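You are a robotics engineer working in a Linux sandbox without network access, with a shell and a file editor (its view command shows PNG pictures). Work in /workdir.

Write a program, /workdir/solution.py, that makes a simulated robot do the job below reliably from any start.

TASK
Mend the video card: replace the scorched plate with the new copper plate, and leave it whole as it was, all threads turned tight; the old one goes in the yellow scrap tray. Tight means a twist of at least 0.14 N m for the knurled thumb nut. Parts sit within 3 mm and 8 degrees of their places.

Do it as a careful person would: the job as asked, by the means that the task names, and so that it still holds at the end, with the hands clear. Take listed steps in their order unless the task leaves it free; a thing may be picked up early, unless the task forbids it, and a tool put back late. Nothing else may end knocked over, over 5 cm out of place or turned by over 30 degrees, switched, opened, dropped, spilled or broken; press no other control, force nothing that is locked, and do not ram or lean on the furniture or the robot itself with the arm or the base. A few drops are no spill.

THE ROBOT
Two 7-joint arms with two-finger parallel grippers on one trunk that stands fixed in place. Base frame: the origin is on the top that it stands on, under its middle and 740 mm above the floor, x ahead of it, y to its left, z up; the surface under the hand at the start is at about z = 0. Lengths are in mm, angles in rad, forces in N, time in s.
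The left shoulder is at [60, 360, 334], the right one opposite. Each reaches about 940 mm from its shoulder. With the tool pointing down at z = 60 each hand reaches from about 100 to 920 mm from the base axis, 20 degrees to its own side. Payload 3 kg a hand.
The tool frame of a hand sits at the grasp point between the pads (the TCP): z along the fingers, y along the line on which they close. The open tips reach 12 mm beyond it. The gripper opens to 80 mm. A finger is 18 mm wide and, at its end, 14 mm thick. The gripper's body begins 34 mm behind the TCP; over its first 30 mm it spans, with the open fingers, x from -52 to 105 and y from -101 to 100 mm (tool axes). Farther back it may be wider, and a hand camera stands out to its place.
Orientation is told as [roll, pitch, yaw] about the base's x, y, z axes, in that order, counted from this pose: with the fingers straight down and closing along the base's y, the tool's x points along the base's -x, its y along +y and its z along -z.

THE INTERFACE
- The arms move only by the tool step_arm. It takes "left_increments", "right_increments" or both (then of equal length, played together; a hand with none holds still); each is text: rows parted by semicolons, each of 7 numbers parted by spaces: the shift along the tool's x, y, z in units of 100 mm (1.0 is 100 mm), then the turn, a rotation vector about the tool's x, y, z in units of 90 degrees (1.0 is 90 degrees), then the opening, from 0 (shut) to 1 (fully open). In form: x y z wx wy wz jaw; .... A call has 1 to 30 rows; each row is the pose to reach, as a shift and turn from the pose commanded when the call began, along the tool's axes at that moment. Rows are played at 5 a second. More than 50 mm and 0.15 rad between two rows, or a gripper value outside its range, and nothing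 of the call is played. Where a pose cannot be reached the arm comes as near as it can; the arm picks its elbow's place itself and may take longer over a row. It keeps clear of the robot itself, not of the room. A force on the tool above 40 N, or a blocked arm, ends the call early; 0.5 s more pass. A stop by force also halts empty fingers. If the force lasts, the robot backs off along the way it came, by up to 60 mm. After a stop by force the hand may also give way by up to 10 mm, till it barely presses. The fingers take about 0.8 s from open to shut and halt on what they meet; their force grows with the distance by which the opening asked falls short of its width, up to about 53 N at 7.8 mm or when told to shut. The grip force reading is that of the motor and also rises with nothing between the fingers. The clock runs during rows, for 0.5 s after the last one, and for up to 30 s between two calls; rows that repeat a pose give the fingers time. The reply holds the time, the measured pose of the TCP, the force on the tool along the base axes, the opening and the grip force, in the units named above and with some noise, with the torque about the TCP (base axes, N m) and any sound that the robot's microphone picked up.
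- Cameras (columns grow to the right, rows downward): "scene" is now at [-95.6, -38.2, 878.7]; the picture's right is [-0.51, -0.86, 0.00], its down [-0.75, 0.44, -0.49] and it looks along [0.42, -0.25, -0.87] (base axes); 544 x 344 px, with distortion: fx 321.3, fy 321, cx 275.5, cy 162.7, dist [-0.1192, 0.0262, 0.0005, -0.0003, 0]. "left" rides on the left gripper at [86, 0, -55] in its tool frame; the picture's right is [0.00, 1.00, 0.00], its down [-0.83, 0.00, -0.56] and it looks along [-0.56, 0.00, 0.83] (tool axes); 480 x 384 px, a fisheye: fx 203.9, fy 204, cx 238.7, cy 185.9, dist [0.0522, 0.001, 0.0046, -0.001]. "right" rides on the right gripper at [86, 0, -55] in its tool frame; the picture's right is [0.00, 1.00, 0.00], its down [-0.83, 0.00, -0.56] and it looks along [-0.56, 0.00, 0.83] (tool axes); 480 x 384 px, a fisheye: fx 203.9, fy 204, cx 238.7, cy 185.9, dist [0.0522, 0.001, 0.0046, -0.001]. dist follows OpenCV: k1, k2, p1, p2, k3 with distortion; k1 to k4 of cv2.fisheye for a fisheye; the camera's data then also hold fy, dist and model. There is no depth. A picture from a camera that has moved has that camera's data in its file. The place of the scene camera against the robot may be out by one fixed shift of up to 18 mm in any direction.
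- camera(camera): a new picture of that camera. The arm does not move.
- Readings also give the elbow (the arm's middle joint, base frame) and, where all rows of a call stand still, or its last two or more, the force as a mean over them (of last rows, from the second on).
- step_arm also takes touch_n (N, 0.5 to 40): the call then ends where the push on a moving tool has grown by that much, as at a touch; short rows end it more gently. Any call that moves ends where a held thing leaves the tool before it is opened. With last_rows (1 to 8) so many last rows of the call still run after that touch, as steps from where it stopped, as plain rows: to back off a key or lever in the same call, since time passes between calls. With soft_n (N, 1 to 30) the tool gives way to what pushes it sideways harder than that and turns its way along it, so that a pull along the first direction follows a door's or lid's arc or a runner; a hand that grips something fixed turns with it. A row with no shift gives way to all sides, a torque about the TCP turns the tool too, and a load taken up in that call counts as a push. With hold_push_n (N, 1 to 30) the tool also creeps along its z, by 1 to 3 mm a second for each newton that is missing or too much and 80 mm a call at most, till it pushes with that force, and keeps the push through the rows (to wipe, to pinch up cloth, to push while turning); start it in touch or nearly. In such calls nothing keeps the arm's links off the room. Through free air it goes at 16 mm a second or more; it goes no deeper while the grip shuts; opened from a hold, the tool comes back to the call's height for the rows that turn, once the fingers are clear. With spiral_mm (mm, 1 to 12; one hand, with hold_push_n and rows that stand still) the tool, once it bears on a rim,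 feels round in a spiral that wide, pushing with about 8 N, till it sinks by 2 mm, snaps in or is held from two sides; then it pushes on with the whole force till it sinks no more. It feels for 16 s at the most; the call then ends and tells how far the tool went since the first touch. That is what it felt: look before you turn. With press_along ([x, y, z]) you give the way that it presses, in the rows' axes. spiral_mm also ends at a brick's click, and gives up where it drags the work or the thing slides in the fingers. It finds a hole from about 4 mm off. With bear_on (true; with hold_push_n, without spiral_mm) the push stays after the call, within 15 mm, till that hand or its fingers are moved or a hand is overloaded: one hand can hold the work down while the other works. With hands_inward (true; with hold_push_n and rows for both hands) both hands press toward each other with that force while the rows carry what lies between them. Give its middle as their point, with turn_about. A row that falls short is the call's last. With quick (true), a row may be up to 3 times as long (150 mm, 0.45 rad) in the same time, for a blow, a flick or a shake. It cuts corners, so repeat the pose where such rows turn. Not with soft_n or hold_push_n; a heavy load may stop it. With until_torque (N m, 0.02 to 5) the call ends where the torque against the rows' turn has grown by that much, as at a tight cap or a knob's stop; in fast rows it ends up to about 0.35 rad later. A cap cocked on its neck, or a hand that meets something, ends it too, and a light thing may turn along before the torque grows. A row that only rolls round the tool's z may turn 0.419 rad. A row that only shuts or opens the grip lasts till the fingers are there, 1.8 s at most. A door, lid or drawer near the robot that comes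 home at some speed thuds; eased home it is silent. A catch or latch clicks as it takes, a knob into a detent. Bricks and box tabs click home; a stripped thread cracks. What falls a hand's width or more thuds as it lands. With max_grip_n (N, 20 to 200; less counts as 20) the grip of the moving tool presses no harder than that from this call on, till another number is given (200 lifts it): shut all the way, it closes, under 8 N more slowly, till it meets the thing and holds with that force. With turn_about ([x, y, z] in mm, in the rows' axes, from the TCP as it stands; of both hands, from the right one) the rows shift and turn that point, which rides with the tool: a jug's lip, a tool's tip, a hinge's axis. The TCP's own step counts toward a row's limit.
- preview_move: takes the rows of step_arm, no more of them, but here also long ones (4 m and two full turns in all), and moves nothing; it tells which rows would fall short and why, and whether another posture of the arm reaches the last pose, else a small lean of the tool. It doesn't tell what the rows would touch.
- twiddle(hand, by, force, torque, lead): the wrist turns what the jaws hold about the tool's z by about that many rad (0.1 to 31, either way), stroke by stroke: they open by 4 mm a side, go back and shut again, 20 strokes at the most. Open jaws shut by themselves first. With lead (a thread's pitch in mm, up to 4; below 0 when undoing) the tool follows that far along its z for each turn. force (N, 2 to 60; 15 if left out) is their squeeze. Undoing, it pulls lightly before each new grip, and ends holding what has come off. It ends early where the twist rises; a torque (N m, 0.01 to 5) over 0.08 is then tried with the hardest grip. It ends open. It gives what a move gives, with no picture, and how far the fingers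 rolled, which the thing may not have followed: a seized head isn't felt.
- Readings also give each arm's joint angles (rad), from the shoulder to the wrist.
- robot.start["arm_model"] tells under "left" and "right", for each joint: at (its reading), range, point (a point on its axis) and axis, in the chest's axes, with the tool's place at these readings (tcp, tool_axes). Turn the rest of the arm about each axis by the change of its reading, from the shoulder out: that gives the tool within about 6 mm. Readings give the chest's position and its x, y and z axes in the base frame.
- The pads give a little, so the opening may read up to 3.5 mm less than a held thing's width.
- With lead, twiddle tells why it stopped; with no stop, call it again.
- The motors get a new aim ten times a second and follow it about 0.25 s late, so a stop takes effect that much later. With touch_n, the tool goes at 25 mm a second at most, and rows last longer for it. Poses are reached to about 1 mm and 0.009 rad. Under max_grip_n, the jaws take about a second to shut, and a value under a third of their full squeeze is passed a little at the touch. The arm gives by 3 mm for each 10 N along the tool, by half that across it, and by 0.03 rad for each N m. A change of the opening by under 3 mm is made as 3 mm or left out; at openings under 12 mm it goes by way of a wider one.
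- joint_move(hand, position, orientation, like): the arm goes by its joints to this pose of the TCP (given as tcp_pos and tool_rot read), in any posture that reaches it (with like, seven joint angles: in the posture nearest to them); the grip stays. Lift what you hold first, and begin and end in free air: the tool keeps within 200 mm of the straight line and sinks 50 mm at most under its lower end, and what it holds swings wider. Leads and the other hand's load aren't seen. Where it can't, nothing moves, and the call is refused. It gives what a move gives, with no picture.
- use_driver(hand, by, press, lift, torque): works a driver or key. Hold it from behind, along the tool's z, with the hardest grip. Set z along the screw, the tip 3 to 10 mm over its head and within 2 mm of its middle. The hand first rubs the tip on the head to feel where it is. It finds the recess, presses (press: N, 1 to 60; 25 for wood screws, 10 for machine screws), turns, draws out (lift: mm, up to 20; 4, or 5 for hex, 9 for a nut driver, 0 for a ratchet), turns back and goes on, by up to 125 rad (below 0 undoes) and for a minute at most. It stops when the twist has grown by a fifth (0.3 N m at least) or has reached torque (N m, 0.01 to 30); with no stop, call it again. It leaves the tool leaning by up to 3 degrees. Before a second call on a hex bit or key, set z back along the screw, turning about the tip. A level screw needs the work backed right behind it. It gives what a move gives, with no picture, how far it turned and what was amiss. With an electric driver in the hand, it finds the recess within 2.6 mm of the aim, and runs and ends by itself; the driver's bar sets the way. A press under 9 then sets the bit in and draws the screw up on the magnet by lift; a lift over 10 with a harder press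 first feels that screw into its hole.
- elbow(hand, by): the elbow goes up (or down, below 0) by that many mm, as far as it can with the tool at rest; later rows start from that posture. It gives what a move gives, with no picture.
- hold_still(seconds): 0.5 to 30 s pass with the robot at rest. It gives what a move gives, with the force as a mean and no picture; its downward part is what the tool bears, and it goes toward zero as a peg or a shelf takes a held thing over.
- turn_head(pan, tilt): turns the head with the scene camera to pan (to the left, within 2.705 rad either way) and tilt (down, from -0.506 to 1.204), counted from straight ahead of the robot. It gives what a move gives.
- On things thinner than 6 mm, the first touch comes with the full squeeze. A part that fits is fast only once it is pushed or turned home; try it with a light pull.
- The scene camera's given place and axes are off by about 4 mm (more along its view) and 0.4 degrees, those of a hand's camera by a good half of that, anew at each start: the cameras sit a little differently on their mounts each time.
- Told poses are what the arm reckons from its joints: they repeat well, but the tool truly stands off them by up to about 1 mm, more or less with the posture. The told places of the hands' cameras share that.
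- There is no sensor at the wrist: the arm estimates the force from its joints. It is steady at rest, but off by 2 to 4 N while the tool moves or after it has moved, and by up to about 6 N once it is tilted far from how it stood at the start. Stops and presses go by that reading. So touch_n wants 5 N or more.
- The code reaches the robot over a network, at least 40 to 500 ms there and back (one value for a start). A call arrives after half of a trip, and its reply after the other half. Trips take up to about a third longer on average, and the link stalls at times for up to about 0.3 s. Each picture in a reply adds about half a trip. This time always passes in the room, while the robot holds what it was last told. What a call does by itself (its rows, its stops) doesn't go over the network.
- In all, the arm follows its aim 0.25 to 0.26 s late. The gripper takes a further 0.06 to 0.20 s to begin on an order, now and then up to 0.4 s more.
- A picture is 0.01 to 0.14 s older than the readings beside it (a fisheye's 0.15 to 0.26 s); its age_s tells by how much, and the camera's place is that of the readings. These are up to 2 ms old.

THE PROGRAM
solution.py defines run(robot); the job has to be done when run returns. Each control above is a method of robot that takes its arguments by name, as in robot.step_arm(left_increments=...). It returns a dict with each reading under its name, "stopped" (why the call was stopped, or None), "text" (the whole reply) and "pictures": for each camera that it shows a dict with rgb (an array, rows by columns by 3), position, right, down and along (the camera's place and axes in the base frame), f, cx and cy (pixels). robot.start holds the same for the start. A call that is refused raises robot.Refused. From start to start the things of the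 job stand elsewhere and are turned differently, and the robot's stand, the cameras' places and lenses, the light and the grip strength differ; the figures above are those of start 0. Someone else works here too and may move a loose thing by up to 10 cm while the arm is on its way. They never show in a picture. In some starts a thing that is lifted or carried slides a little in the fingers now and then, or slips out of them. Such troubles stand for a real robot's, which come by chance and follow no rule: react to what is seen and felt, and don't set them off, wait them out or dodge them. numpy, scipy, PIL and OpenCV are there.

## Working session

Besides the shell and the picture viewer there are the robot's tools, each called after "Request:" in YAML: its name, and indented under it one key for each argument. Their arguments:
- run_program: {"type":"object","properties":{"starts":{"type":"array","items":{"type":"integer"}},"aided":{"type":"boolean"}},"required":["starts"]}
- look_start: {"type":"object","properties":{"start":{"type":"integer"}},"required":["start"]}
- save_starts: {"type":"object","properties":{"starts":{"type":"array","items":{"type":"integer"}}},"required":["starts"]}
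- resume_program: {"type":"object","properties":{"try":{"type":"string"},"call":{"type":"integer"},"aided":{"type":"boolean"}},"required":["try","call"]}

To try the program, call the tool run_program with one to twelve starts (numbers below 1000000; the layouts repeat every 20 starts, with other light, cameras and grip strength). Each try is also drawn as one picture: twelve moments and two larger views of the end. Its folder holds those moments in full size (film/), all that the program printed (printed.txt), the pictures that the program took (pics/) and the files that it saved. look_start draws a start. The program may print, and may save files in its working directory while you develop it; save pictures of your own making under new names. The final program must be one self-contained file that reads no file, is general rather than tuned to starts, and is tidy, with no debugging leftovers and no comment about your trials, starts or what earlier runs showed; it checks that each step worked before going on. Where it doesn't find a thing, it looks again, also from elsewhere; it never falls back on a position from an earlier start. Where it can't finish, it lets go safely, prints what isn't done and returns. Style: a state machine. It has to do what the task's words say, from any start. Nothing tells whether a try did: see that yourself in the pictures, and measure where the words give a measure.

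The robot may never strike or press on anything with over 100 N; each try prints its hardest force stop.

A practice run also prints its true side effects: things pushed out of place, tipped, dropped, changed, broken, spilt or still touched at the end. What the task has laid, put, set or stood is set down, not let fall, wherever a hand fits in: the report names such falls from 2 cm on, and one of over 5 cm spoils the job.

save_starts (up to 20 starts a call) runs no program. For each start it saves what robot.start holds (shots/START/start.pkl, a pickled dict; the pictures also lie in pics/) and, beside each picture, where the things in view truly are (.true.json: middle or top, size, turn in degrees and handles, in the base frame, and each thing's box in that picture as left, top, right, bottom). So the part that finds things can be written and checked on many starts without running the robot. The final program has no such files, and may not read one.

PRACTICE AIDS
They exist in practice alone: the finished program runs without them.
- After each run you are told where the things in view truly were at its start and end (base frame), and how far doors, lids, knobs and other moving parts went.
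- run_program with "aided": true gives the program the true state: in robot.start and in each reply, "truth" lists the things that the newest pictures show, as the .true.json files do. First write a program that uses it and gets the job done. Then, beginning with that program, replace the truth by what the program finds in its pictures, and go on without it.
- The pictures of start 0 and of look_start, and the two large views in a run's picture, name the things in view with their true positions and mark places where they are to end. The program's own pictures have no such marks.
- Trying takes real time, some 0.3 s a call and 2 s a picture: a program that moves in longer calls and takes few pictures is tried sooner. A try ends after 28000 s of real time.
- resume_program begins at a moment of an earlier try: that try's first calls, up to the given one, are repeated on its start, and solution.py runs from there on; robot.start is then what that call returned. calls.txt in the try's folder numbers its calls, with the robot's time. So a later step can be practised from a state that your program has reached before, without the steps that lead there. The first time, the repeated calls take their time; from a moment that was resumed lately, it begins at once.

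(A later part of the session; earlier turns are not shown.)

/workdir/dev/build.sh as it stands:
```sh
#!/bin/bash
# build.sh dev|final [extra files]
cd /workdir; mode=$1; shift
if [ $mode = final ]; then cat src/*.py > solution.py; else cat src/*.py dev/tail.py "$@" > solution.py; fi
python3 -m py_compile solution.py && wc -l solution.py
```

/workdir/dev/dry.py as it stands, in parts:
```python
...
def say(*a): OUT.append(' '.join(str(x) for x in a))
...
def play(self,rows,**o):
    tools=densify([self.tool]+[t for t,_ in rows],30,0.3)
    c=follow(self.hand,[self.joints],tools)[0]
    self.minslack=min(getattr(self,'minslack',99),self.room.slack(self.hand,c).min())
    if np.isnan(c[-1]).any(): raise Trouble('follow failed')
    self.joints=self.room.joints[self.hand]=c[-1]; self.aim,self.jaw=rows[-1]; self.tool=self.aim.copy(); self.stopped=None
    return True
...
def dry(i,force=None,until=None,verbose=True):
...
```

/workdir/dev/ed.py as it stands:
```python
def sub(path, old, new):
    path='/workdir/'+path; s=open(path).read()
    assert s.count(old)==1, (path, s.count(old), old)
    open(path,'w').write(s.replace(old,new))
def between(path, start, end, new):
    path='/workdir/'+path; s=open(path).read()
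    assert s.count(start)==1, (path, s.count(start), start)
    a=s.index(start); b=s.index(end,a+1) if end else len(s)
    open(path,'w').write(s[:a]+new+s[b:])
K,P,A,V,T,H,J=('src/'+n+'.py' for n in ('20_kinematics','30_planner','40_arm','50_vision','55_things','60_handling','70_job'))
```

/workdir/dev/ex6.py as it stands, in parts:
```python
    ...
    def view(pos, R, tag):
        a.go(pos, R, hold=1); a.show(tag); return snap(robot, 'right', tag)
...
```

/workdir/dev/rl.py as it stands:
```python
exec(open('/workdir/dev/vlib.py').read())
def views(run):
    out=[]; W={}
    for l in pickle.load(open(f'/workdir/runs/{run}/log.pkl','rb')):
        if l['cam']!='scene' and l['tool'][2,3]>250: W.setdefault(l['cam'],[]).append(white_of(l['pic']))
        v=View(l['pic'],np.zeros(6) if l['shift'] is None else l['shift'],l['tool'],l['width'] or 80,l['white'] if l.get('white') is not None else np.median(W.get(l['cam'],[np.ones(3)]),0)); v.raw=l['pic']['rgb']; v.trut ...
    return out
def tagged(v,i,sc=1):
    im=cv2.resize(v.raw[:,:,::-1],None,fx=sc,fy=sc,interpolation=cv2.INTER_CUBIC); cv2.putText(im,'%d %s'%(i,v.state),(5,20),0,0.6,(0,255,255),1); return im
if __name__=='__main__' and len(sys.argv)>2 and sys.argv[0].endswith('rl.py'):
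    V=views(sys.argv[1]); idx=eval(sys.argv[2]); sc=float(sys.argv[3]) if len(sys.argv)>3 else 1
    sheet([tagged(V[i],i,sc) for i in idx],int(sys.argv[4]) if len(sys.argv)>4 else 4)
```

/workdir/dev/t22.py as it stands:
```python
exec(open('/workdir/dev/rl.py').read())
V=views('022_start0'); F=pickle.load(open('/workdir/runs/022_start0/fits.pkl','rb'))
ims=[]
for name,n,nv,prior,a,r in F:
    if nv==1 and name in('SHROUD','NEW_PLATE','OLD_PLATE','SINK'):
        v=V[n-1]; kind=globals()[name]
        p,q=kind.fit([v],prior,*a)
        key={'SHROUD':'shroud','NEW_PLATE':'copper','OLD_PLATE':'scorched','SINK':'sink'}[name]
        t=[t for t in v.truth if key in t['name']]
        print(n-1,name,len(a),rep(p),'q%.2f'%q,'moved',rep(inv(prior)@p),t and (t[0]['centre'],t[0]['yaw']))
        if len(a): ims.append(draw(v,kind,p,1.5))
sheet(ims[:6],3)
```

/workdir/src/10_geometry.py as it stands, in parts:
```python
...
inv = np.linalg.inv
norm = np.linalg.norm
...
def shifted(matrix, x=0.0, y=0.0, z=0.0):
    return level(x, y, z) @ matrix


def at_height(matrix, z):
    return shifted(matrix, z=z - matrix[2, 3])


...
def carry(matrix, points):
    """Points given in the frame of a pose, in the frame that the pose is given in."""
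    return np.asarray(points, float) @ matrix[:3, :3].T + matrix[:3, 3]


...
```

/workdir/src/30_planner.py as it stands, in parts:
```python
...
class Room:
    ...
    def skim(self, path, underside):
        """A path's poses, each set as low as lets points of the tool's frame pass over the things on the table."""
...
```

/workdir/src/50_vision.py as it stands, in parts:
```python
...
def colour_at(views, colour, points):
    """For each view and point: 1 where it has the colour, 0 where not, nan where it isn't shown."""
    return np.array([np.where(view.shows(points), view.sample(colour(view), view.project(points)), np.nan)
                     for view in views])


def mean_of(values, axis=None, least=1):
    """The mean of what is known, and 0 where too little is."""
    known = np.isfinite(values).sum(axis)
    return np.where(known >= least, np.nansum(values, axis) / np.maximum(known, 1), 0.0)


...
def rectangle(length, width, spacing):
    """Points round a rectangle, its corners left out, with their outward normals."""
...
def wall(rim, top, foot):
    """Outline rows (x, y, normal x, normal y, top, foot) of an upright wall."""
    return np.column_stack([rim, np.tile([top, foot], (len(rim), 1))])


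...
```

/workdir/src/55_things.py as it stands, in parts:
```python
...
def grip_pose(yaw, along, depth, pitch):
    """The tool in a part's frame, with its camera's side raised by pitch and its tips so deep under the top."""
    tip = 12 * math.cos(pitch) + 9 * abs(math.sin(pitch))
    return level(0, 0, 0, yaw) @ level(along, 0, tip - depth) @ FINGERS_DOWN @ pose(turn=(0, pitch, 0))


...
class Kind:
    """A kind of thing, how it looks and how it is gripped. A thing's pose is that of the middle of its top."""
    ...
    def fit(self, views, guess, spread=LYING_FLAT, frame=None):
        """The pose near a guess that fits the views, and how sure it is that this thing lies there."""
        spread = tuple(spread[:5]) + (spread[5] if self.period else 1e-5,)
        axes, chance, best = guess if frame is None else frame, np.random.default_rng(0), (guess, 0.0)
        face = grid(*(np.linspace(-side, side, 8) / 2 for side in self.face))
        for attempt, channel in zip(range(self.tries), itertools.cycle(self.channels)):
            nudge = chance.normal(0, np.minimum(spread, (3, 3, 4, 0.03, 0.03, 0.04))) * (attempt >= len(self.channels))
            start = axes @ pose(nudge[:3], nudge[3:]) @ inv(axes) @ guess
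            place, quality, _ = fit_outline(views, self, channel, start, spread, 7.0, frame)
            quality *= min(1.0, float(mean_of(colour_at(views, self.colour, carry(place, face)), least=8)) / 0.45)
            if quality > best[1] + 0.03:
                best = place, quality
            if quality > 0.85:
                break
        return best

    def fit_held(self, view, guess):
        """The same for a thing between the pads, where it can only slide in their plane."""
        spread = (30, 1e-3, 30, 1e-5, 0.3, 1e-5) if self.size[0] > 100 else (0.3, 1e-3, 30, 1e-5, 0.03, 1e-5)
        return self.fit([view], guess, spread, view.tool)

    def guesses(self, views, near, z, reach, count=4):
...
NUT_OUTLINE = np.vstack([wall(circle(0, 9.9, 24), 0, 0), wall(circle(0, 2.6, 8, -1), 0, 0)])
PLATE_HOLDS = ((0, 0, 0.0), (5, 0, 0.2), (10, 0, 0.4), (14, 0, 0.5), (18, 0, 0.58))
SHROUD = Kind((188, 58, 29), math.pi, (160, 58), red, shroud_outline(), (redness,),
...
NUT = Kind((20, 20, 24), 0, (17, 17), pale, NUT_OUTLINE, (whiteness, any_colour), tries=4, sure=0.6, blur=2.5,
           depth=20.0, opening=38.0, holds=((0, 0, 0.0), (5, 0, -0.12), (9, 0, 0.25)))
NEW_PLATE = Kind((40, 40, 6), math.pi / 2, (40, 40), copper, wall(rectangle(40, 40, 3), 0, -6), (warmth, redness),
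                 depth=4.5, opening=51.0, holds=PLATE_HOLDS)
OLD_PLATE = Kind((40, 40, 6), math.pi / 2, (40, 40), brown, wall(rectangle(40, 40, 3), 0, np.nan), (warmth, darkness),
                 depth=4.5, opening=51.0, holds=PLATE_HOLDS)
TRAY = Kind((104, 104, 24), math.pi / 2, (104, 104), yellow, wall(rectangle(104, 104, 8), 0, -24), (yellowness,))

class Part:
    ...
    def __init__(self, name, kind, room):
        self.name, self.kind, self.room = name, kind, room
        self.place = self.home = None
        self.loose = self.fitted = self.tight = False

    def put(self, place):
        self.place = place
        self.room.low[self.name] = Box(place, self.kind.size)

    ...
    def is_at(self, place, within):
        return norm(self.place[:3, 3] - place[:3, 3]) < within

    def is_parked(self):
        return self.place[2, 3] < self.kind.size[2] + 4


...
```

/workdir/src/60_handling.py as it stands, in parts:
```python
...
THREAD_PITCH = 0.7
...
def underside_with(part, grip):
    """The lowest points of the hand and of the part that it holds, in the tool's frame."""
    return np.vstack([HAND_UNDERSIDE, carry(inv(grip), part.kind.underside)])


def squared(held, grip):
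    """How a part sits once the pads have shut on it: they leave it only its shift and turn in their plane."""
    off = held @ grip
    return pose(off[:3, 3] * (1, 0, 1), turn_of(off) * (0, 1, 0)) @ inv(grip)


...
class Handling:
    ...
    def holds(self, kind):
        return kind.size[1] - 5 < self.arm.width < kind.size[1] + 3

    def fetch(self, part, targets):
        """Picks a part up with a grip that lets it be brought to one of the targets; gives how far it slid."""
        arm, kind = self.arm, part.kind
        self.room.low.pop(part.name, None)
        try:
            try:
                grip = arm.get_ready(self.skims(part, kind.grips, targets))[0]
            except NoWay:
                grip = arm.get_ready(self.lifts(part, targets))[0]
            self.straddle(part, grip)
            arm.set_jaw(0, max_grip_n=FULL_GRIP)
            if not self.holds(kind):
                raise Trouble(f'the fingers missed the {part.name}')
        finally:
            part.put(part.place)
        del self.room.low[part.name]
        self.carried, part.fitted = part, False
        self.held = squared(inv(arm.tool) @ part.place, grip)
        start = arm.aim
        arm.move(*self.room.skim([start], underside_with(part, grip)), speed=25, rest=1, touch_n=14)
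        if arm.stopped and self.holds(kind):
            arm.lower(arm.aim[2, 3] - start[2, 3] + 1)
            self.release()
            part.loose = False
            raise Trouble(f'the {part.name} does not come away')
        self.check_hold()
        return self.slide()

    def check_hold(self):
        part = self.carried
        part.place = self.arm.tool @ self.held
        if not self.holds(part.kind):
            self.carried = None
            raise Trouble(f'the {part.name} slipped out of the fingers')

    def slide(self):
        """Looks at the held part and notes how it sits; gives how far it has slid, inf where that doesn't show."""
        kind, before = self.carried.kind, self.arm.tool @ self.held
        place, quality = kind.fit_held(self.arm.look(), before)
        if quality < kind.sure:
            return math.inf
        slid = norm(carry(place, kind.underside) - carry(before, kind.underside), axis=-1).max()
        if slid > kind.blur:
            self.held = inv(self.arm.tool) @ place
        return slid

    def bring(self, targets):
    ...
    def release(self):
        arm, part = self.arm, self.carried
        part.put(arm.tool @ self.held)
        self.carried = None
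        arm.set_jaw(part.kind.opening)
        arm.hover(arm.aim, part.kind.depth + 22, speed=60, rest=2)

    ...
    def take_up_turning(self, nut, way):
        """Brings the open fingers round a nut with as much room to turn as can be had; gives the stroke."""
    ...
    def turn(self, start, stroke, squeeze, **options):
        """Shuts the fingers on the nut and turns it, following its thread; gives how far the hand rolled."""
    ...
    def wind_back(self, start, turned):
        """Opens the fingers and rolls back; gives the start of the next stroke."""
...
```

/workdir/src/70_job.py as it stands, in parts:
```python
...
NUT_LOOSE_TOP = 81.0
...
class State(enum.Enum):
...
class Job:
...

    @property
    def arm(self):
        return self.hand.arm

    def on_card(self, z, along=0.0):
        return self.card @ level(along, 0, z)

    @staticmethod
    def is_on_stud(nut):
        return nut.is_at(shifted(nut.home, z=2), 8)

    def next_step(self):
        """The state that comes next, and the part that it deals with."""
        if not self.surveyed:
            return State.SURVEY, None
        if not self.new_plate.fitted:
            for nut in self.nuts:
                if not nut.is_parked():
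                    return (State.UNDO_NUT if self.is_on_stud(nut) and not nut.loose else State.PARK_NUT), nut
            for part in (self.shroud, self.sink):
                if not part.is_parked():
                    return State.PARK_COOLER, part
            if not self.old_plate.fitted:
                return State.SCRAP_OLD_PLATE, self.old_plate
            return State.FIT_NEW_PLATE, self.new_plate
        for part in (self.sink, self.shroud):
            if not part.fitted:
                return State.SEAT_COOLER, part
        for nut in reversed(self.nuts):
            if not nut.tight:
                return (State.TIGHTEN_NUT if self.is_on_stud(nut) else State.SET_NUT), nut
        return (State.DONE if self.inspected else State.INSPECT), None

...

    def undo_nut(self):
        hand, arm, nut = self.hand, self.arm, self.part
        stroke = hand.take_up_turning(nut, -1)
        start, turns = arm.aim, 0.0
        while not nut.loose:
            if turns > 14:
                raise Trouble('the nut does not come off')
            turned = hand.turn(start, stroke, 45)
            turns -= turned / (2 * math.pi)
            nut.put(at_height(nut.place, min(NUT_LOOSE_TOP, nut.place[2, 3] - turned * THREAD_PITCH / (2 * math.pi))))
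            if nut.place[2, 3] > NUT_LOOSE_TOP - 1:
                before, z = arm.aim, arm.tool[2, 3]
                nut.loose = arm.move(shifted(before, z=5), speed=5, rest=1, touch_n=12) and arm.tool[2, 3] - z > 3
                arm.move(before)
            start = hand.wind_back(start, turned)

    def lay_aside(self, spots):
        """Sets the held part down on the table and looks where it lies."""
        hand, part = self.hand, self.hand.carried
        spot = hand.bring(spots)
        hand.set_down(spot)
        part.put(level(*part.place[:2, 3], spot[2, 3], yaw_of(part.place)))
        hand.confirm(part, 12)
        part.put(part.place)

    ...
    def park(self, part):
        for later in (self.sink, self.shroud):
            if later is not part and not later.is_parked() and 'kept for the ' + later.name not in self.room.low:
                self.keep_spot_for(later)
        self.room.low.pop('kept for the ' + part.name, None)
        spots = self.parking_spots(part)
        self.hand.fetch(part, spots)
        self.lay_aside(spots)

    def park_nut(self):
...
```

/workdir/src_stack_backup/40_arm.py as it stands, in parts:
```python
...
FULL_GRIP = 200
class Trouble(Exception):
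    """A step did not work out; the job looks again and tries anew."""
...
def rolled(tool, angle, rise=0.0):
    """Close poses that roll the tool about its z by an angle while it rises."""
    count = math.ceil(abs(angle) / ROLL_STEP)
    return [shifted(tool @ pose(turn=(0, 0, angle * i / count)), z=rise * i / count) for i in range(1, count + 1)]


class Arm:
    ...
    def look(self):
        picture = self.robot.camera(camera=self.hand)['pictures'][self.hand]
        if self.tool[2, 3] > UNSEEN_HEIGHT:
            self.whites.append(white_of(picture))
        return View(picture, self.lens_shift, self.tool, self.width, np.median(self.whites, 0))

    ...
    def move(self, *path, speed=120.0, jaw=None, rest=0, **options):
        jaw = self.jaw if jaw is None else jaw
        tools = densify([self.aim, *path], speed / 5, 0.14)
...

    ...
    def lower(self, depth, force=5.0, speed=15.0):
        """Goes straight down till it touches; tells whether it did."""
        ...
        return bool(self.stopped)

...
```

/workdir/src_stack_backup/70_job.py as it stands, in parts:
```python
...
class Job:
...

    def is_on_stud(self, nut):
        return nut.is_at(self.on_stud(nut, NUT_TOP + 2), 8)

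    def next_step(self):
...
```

View /workdir/tmp/m.png

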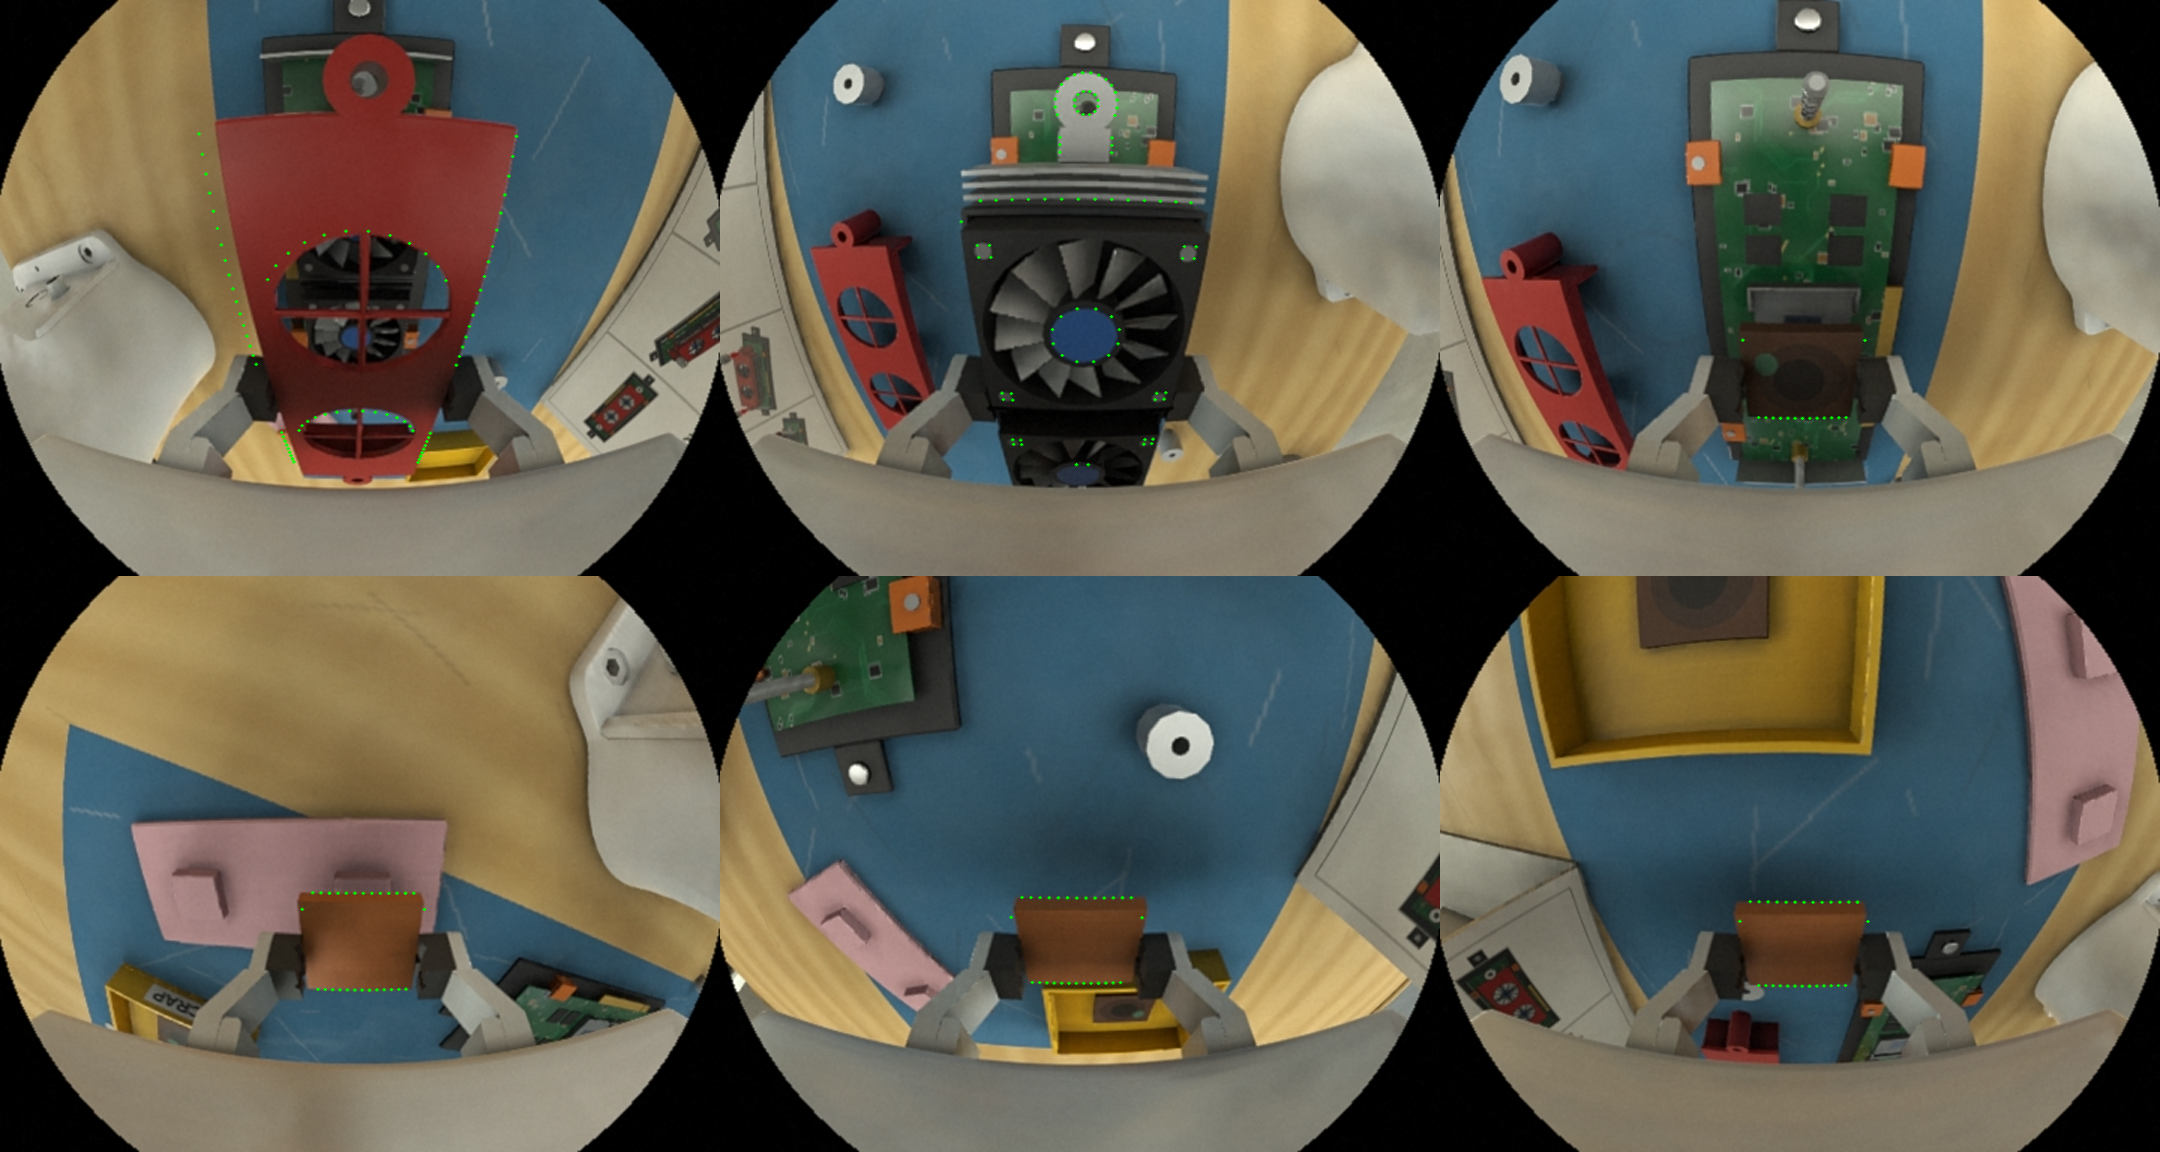

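```bash
cd /workdir; cat > /tmp/e.py <<'E'
exec(open('/workdir/dev/ed.py').read())
sub(T,"""            quality *= min(1.0, float(mean_of(colour_at(views, self.colour, carry(place, face)), least=8)) / 0.45)
""","""            if frame is None:
                quality *= min(1.0, float(mean_of(colour_at(views, self.colour, carry(place, face)), least=8)) / 0.45)
""")
sub(T,"""        spread = (30, 1e-3, 30, 1e-5, 0.3, 1e-5) if self.size[0] > 100 else (0.3, 1e-3, 30, 1e-5, 0.03, 1e-5)
        return self.fit([view], guess, spread, view.tool)
""","""        return self.fit([view], guess, (30, 1, 30, 0.005, 0.3 if self.size[0] > 100 else 0.03, 0.01), view.tool)
""")
sub(T,"""NEW_PLATE = Kind((40, 40, 6), math.pi / 2, (40, 40), copper, wall(rectangle(40, 40, 3), 0, -6), (warmth, redness),
                 depth=4.5, opening=51.0, holds=PLATE_HOLDS)
OLD_PLATE = Kind((40, 40, 6), math.pi / 2, (40, 40), brown, wall(rectangle(40, 40, 3), 0, np.nan), (warmth, darkness),
                 depth=4.5, opening=51.0, holds=PLATE_HOLDS)
""","""NEW_PLATE = Kind((40, 40, 6), math.pi / 2, (40, 40), copper, PLATE_OUTLINE, (any_colour, warmth), tries=8,
                 depth=4.5, opening=51.0, holds=PLATE_HOLDS)
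OLD_PLATE = Kind((40, 40, 6), math.pi / 2, (40, 40), brown, PLATE_OUTLINE, (any_colour, warmth, darkness), tries=9,
                 depth=4.5, opening=51.0, holds=PLATE_HOLDS)
""")
sub(T,"PLATE_HOLDS = (","""PLATE_OUTLINE = np.vstack([wall(rectangle(40, 40, 3), 0, 0), wall(rectangle(40, 40, 3), np.nan, -6)])
PLATE_HOLDS = (""")
E
python3 /tmp/e.py; dev/build.sh dev; cat dev/lib.py; OMP_NUM_THREADS=1 python3 dev/t22.py
```

```text
1841 solution.py
import glob,sys,json,pickle,time
for _f in sorted(glob.glob('/workdir/src/*.py')):
    exec(compile(open(_f).read(),_f,'exec'))
np.set_printoptions(linewidth=200,suppress=True,precision=2)
def trace(*a): pass
LEAF={15:None,16:None}
def layout(i):
    T=[]
    for f in glob.glob(f'/workdir/shots/{i}/pics/*.true.json'): T+=json.load(open(f))['things']
    out={}
    for t in T:
        if 'centre' in t: out.setdefault(t['name'],level(*t['centre'],math.radians(t['yaw'])))
    return out
17 SHROUD 0 [ 246.33 -281.31   52.     -0.     -0.    -89.15] q0.87 moved [ 0.41  0.58  0.   -0.   -0.    0.56] ([246.0, -280.0, 38.0], -90.0)
18 SHROUD 2 [ 246.26 -278.43  108.26    0.78    0.61  -89.32] q0.44 moved [-2.78  0.    3.37  0.    1.   -0.  ] ([247.0, -280.0, 91.0], -90.0)
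19 SHROUD 0 [ 377.1  -230.98   29.      0.      0.    -89.96] q1.00 moved [ 0.48  1.19  0.    0.    0.   -0.18] ([376.0, -229.0, 15.0], -90.0)
20 SINK 0 [ 246.22 -280.64   48.     -0.      0.    -89.38] q0.81 moved [-0.27  0.48  0.   -0.   -0.    0.33] ([246.0, -280.0, 30.0], -90.0)
21 SINK 2 [ 246.02 -280.9   104.83   -0.39   -0.22  -89.2 ] q0.78 moved [ 0.26  0.    0.33  0.   -0.39  0.  ] ([246.0, -280.0, 86.0], -90.0)
22 SINK 0 [194.22 -22.08  28.     0.    -0.    29.99] q0.87 moved [-0.32 -1.36  0.    0.   -0.   -0.51] ([193.0, -21.0, 10.0], 30.0)
23 OLD_PLATE 0 [ 246.15 -279.72   20.     -0.      0.    -88.15] q0.69 moved [-1.18  0.41  0.   -0.   -0.    1.55] ([245.0, -280.0, 17.0], -90.0)
24 OLD_PLATE 2 [ 246.16 -279.12   43.72    0.77    1.14  -89.34] q0.90 moved [-0.12  0.   -0.38 -0.    1.22 -0.  ] ([247.0, -279.0, 41.0], -90.0)
26 OLD_PLATE 0 [ 364.63 -568.71   10.     -0.08   -0.08  -90.25] q0.98 moved [ 0.56  1.03  0.   -0.    0.   -0.14] ([364.0, -569.0, 7.0], -90.0)
27 NEW_PLATE 0 [ 195.13 -496.52   19.      0.     -0.     23.37] q0.85 moved [ 1.98  0.15  0.    0.   -0.    0.54] ([193.0, -496.0, 16.0], -67.0)
28 NEW_PLATE 2 [ 195.5  -496.43   43.03    0.05   -1.1    23.41] q0.73 moved [ 0.01 -0.   -0.77 -0.   -1.08 -0.  ] ([194.0, -497.0, 41.0], -67.0)
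29 NEW_PLATE 0 [ 332.98 -457.65    6.      0.     -0.     90.46] q0.72 moved [-2.24 -1.16  0.    0.   -0.    0.37] ([332.0, -457.0, 3.0], 0.0)
30 NEW_PLATE 0 [ 332.98 -458.81    6.     -0.      0.     90.55] q0.87 moved [-1.54 -0.    0.   -0.    0.   -0.05] ([332.0, -457.0, 3.0], 0.0)
31 NEW_PLATE 2 [ 332.72 -458.96   43.85    0.32   -0.49   90.33] q0.90 moved [ 0.   -0.    0.35  0.   -0.51  0.  ] ([333.0, -457.0, 41.0], 0.0)
32 NEW_PLATE 0 [ 333.06 -454.94    6.     -0.      0.     90.77] q0.96 moved [ 0.22 -1.05  0.   -0.    0.    0.44] ([332.0, -453.0, 3.0], 0.0)
33 NEW_PLATE 0 [ 333.29 -453.77    6.      0.     -0.     90.74] q0.65 moved [ 1.3  -0.35  0.    0.   -0.    0.16] ([332.0, -453.0, 3.0], 0.0)
34 NEW_PLATE 2 [ 333.   -452.93   43.76    0.37   -0.37   90.58] q0.95 moved [ 0.15 -0.    0.16 -0.   -0.47  0.  ] ([333.0, -453.0, 41.0], 1.0)
35 NEW_PLATE 0 [ 333.32 -455.11    6.      0.     -0.     90.49] q0.71 moved [ 0.18 -0.7   0.   -0.   -0.    0.31] ([333.0, -455.0, 3.0], 0.0)
36 NEW_PLATE 0 [ 333.43 -454.88    6.     -0.     -0.     90.  ] q0.71 moved [ 0.1  -0.22 -0.   -0.   -0.   -0.6 ] ([333.0, -455.0, 3.0], 0.0)
37 NEW_PLATE 2 [ 333.51 -455.26   43.72    0.16   -0.25   90.7 ] q0.93 moved [ 0.17 -0.   -0.08 -0.   -0.26  0.  ] ([334.0, -455.0, 41.0], 1.0)
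38 NEW_PLATE 0 [ 333.08 -455.53    6.      0.     -0.     90.29] q0.72 moved [-0.09 -0.86  0.    0.   -0.    0.11] ([332.0, -455.0, 3.0], 0.0)
```

```bash
cd /workdir; cat > /tmp/e.py <<'E'
exec(open('/workdir/dev/ed.py').read())
sub(T,"brown, PLATE_OUTLINE, (any_colour, warmth, darkness), tries=9,","brown, wall(rectangle(40, 40, 3), 0, np.nan), (warmth, darkness),")
between(H,"        del self.room.low[part.name]\n","    def check_hold","""        return self.lift(part, grip)

    def lift(self, part, grip):
        \"\"\"Lifts a part that the fingers have shut on clear of what is round it; gives how far it slid.\"\"\"
        arm, start = self.arm, self.arm.aim
        self.held = squared(inv(arm.tool) @ part.place, grip)
        self.carried, part.fitted = part, False
        del self.room.low[part.name]
        arm.move(*self.room.skim([start], underside_with(part, grip)), speed=25, rest=1, touch_n=14)
        if arm.stopped and self.holds(part.kind):
            arm.lower(arm.aim[2, 3] - start[2, 3] + 1)
            self.release()
            raise Trouble(f'the {part.name} does not come away')
        self.check_hold()
        return self.slide()

""")
sub(H,"""        slid = norm(carry(place, kind.underside) - carry(before, kind.underside), axis=-1).max()
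        if slid > kind.blur:
            self.held = inv(self.arm.tool) @ place
        return slid
""","""        held = squared(inv(self.arm.tool) @ place, inv(self.held))
        slid = norm(carry(held, kind.underside) - carry(self.held, kind.underside), axis=-1).max()
        if slid > kind.blur:
            self.held = held
        return slid
""")
sub(H,"""        kind, before = self.carried.kind, self.arm.tool @ self.held
        place, quality = kind.fit_held(self.arm.look(), before)
""","""        kind = self.carried.kind
        place, quality = kind.fit_held(self.arm.look(), self.arm.tool @ self.held)
""")
between(J,"    def undo_nut","    def lay_aside","""    def undo_nut(self):
        \"\"\"Ends with the nut in the hand: once it is let go, it drops back into its thread.\"\"\"
        hand, arm, nut = self.hand, self.arm, self.part
        stroke = hand.take_up_turning(nut, -1)
        start, turns = arm.aim, 0.0
        while turns < 14:
            turned = hand.turn(start, stroke, FULL_GRIP)
            turns -= turned / (2 * math.pi)
            nut.put(at_height(nut.place, min(NUT_LOOSE_TOP, nut.place[2, 3] - turned * THREAD_PITCH / (2 * math.pi))))
            if nut.place[2, 3] > NUT_LOOSE_TOP - 1:
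                gripped, z = arm.aim, arm.tool[2, 3]
                if arm.move(shifted(gripped, z=5), speed=5, rest=1, touch_n=12) and arm.tool[2, 3] - z > 3:
                    grip = grip_pose(0, 0, NUT.depth, 0)
                    nut.put(arm.tool @ inv(grip))
                    hand.lift(nut, grip)
                    return
                arm.move(gripped)
            start = hand.wind_back(start, turned)
        raise Trouble('the nut does not come off')

""")
sub(J,"""                if not nut.is_parked():
                    return (State.UNDO_NUT if self.is_on_stud(nut) and not nut.loose else State.PARK_NUT), nut
""","""                if not nut.is_parked():
                    return (State.UNDO_NUT if self.is_on_stud(nut) else State.PARK_NUT), nut
""")
sub(J,"""    @staticmethod
    def is_on_stud(nut):
        return nut.is_at(shifted(nut.home, z=2), 8)
""","""    def is_on_stud(self, nut):
        return nut is not self.hand.carried and nut.is_at(shifted(nut.home, z=2), 8)
""")
sub(J,"""        self.hand.fetch(part, spots)
        self.lay_aside(spots)
""","""        if self.hand.carried is None:
            self.hand.fetch(part, spots)
        self.lay_aside(spots)
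""")
sub(T,"self.loose = self.fitted = self.tight = False","self.fitted = self.tight = False")
E
python3 /tmp/e.py; cat dev/dry.py dev/all.sh
```

```text
"""Offline dry run of the planning for a layout."""
exec(open('/workdir/dev/t12.py').read().split("if __name__")[0])
class Bot:
    class Refused(Exception): pass
    def __init__(s,i): s.start=pickle.load(open(f'/workdir/shots/{i}/start.pkl','rb'))
OUT=[]; SWITCH=[True]
def say(*a): OUT.append(' '.join(str(x) for x in a))
def fam(q): return ('F+' if q[4]>1.7 else 'F-' if q[4]<-1.7 else 'n')
def play(self,rows,**o):
    tools=densify([self.tool]+[t for t,_ in rows],30,0.3)
    c=follow(self.hand,[self.joints],tools)[0]
    self.minslack=min(getattr(self,'minslack',99),self.room.slack(self.hand,c).min())
    if np.isnan(c[-1]).any(): raise Trouble('follow failed')
    self.joints=self.room.joints[self.hand]=c[-1]; self.aim,self.jaw=rows[-1]; self.tool=self.aim.copy(); self.stopped=None
    return True
def hop(self,q):
    self.joints=self.room.joints[self.hand]=q; self.aim=tool_pose(self.hand,q); self.tool=self.aim.copy(); self.hops=getattr(self,'hops',0)+1; return True
Arm.play,Arm.hop,Arm.can_follow,Arm.look=play,hop,(lambda s,p:True),(lambda s:None)
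Kind.fit=lambda s,v,p,*a,**k:(p,1.0)
Handling.holds=lambda s,k:True
Handling.slide=lambda s:0.0
def set_down(s,t): s.arm.move(t@inv(s.held)); s.release()
def insert(s,t,*a): s.arm.move(t@inv(s.held)); return True
Handling.set_down,Handling.insert=set_down,insert
_lifts=Handling.lifts
def lifts(s,*a): say('HIGH'); return _lifts(s,*a)
Handling.lifts=lifts
def make(i,force=None):
    room,card,L=room_for(i); job=Job(Bot(i)); R=job.room
    def colour(views,c,points):
        p=carry(inv(card),points); m=(p[...,0]>-310)|(p[...,1]<-75); m&=(p[...,1]>-340)&(p[...,1]<400)
        for f in BASE_FEET: m&=f.ground_distance(points)>0
        m&=np.min([s.ground_distance(points) for s in room.tall[:1]+[Box(card,(262,86,1)),Box(tray,(104,104,1)),Box(L['copper plate']@level(39,0),(150,70,1))]],0)>0
        m&=norm(points[...,:2],axis=-1)>55
        return m[None]*1.0
    globals()['colour_at']=colour
    tray=card@level(288,121,24)
    def survey():
        for arm in job.arms.values(): arm.rise(345)
        job.use(min(SIDE,key=lambda h:norm(card[:3,3]-shoulder(h))))
        job.hand.look_round(card[:3,3],OVERVIEW_HEIGHT)
        R.tall=room.tall; job.tray.begin_at(tray); job.new_plate.begin_at(at_height(L['copper plate'],19)); job.note_card(card)
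        e={h:round(job.ease(h),1) for h in SIDE}; best=force or max(SIDE,key=e.get); say(e)
        if best!=job.arm.hand: job.use(best); job.hand.look_round(card[:3,3],OVERVIEW_HEIGHT)
        say('low views',len(job.hand.look_round(card[:3,3],TRAVEL_HEIGHT+5)))
        job.surveyed=True
    def undo():
        say('stroke %.1f'%job.hand.take_up_turning(job.part,-1)); job.part.put(at_height(job.part.place,81)); job.part.loose=True
    def tighten():
        say('stroke %.1f'%job.hand.take_up_turning(job.part,1)); job.part.put(job.part.home); job.part.tight=True
    job.survey,job.undo_nut,job.tighten_nut=survey,undo,tighten
    return job,card
def dry(i,force=None,until=None,verbose=True):
    job,card=make(i,force); state=State.SURVEY; short=[]; failed=None
    while state is not State.DONE and state is not until:
        t0=time.time(); OUT.clear(); part=job.part; name=state.name+(str(job.nuts.index(part)) if 'NUT' in state.name else '')
        for a in job.arms.values(): a.hops=0; a.minslack=99
        try: getattr(job,state.name.lower())(); state,job.part=job.next_step()
        except Trouble as e:
            print(i,job.arm.hand,name,'TROUBLE',e,*OUT,'%.0fs'%(time.time()-t0),flush=True)
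            if failed==name or job.hand.carried is not None or not SWITCH[0]: break
            failed=name; job.use(other(job.arm.hand)); short.append('<'+job.arm.hand+'>'); continue
        line='%s %s hops %d slack %.0f %.0fs'%(name,fam(job.arm.joints),job.arm.hops,job.arm.minslack,time.time()-t0)
        if verbose: print(i,job.arm.hand,line,*OUT,rep(inv(card)@part.place)[[0,1,5]].round() if 'PARK' in name else '',flush=True)
        short.append('!'*('HIGH' in OUT)+'%s/%d/%.0f/%.0fs'%(fam(job.arm.joints),job.arm.hops,job.arm.minslack,time.time()-t0))
    if not verbose: print(i,job.arm.hand,state.name,*short,flush=True)
    return job,card
if __name__=='__main__' and sys.argv[0].endswith('dry.py'):
    for a in sys.argv[1].split(','):
        dry(int(a.rstrip('lr')),{'l':'left','r':'right'}.get(a[-1]),verbose=len(sys.argv)>2)
#!/bin/bash
export OMP_NUM_THREADS=1; cd /workdir
python3 dev/dry.py ${1:-0,1,2,3,10,11,13,14,17,18} $3 > tmp/d1.txt 2>&1 &
python3 dev/dry.py ${2:-4,6,9,5,7,8,12,19,15,16} $3 > tmp/d2.txt 2>&1; wait; cat tmp/d1.txt tmp/d2.txt
```

```bash
cd /workdir; cat > /tmp/e.py <<'E'
exec(open('/workdir/dev/ed.py').read())
sub(J,"Ends with the nut in the hand: once it is let go, it drops back into its thread.","Ends with the nut in the hand, so that it can't catch in its thread again.")
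sub('dev/dry.py',"""        say('stroke %.1f'%job.hand.take_up_turning(job.part,-1)); job.part.put(at_height(job.part.place,81)); job.part.loose=True
""","""        s=job.hand.take_up_turning(job.part,-1); say('stroke %.1f'%s); a=job.arm; a.play([(t,0) for t in rolled(a.aim,s,9)])
        g=grip_pose(0,0,NUT.depth,0); job.part.put(a.tool@inv(g)); job.hand.lift(job.part,g)
""")
E
python3 /tmp/e.py; dev/build.sh dev; (dev/all.sh > tmp/all.txt 2>&1 &) ; sleep 1
```

```text
1849 solution.py
```

Request:
run_program:
  starts: [0,5]
  aided: true

```text
start 0: the program ran to its end; ended at 1316 s after 654 calls; force stops 0; side effects: none; picture: runs/023_start0/film.png
truly, at the start (base frame, mm): copper plate middle [193.0, -496.0, 16.0], turned -67.0 degrees; wide heat sink middle [245.0, -280.0, 30.0], turned -90.0 degrees; card fan middle [245.0, -247.0, 42.0], turned -90.0 degrees; card fan middle [245.0, -313.0, 42.0], turned -90.0 degrees; fan shroud middle [245.0, -280.0, 37.0], turned -90.0 degrees; knurled thumb nut middle [245.0, -194.0, 64.0], turned -90.0 degrees; knurled thumb nut middle [245.0, -366.0, 64.0], turned -90.0 degrees; yellow scrap tray top [366.0, -568.0, 4.0], turned 90.0 degrees; video card leaflet middle [575.0, -270.0, 133.0], turned -100.0 degrees; yellow scrap tray middle [366.0, -568.0, 12.0], turned -90.0 degrees; plate holder middle [209.0, -532.0, 7.0], turned -67.0 degrees; white keycap middle [339.0, 192.0, 6.0], turned -83.0 degrees; red keycap middle [285.0, 189.0, 6.0], turned -94.0 degrees; yellow keycap middle [341.0, 241.0, 6.0], turned -84.0 degrees
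truly, at the end (base frame, mm): wide heat sink middle [245.0, -280.0, 30.0], turned -90.0 degrees; card fan middle [245.0, -247.0, 42.0], turned -90.0 degrees; card fan middle [245.0, -312.0, 42.0], turned -90.0 degrees; fan shroud middle [245.0, -280.0, 37.0], turned -90.0 degrees; knurled thumb nut middle [245.0, -194.0, 64.0], turned 53.0 degrees; knurled thumb nut middle [245.0, -366.0, 64.0], turned -136.0 degrees; scorched plate middle [363.0, -569.0, 7.0], turned -90.0 degrees; yellow scrap tray top [366.0, -568.0, 4.0], turned 90.0 degrees
Trouble at "put the heat sink and the shroud back": the shroud does not go into its place.
The card is mended.
end t1316 calls 654

start 5: the program ran to its end; ended at 346 s after 143 calls; force stops 0; side effects: none; picture: runs/023_start5/film.png
truly, at the start (base frame, mm): copper plate middle [92.0, -108.0, 16.0], turned -87.0 degrees; wide heat sink middle [195.0, 70.0, 30.0], turned -90.0 degrees; card fan middle [195.0, 103.0, 42.0], turned -90.0 degrees; card fan middle [195.0, 37.0, 42.0], turned -90.0 degrees; fan shroud middle [195.0, 70.0, 37.0], turned -90.0 degrees; knurled thumb nut middle [195.0, 156.0, 64.0], turned -90.0 degrees; knurled thumb nut middle [195.0, -16.0, 64.0], turned -90.0 degrees; yellow scrap tray top [316.0, -218.0, 4.0], turned 90.0 degrees; video card leaflet middle [548.0, 99.0, 133.0], turned -81.0 degrees; yellow scrap tray middle [316.0, -218.0, 12.0], turned -90.0 degrees
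truly, at the end (base frame, mm): copper plate middle [92.0, -108.0, 16.0], turned -87.0 degrees; wide heat sink middle [195.0, 70.0, 30.0], turned -90.0 degrees; card fan middle [195.0, 103.0, 42.0], turned -90.0 degrees; card fan middle [196.0, 37.0, 42.0], turned -90.0 degrees; fan shroud middle [195.0, 70.0, 38.0], turned -90.0 degrees; knurled thumb nut middle [110.0, 135.0, 12.0], turned -22.0 degrees; knurled thumb nut middle [193.0, -140.0, 12.0], turned 8.0 degrees; yellow scrap tray top [316.0, -218.0, 4.0], turned 90.0 degrees; shortcut keypad middle [195.0, 770.0, 15.0], turned -90.0 degrees
Trouble at "take the thumb nuts off": the second nut did not come to stand.
Trouble at "put things right after a trouble": the second nut did not come to stand.
Trouble at "put things right after a trouble": the second nut did not come to stand.
Trouble at "put things right after a trouble": the second nut did not come to stand.
Not done: take the thumb nuts off; take the shroud and the heat sink off; put the scorched plate in the tray; fit the copper plate; put the heat sink and the shroud back; put the thumb nuts back; turn the thumb nuts tight; check the card.
end t346 calls 143
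```

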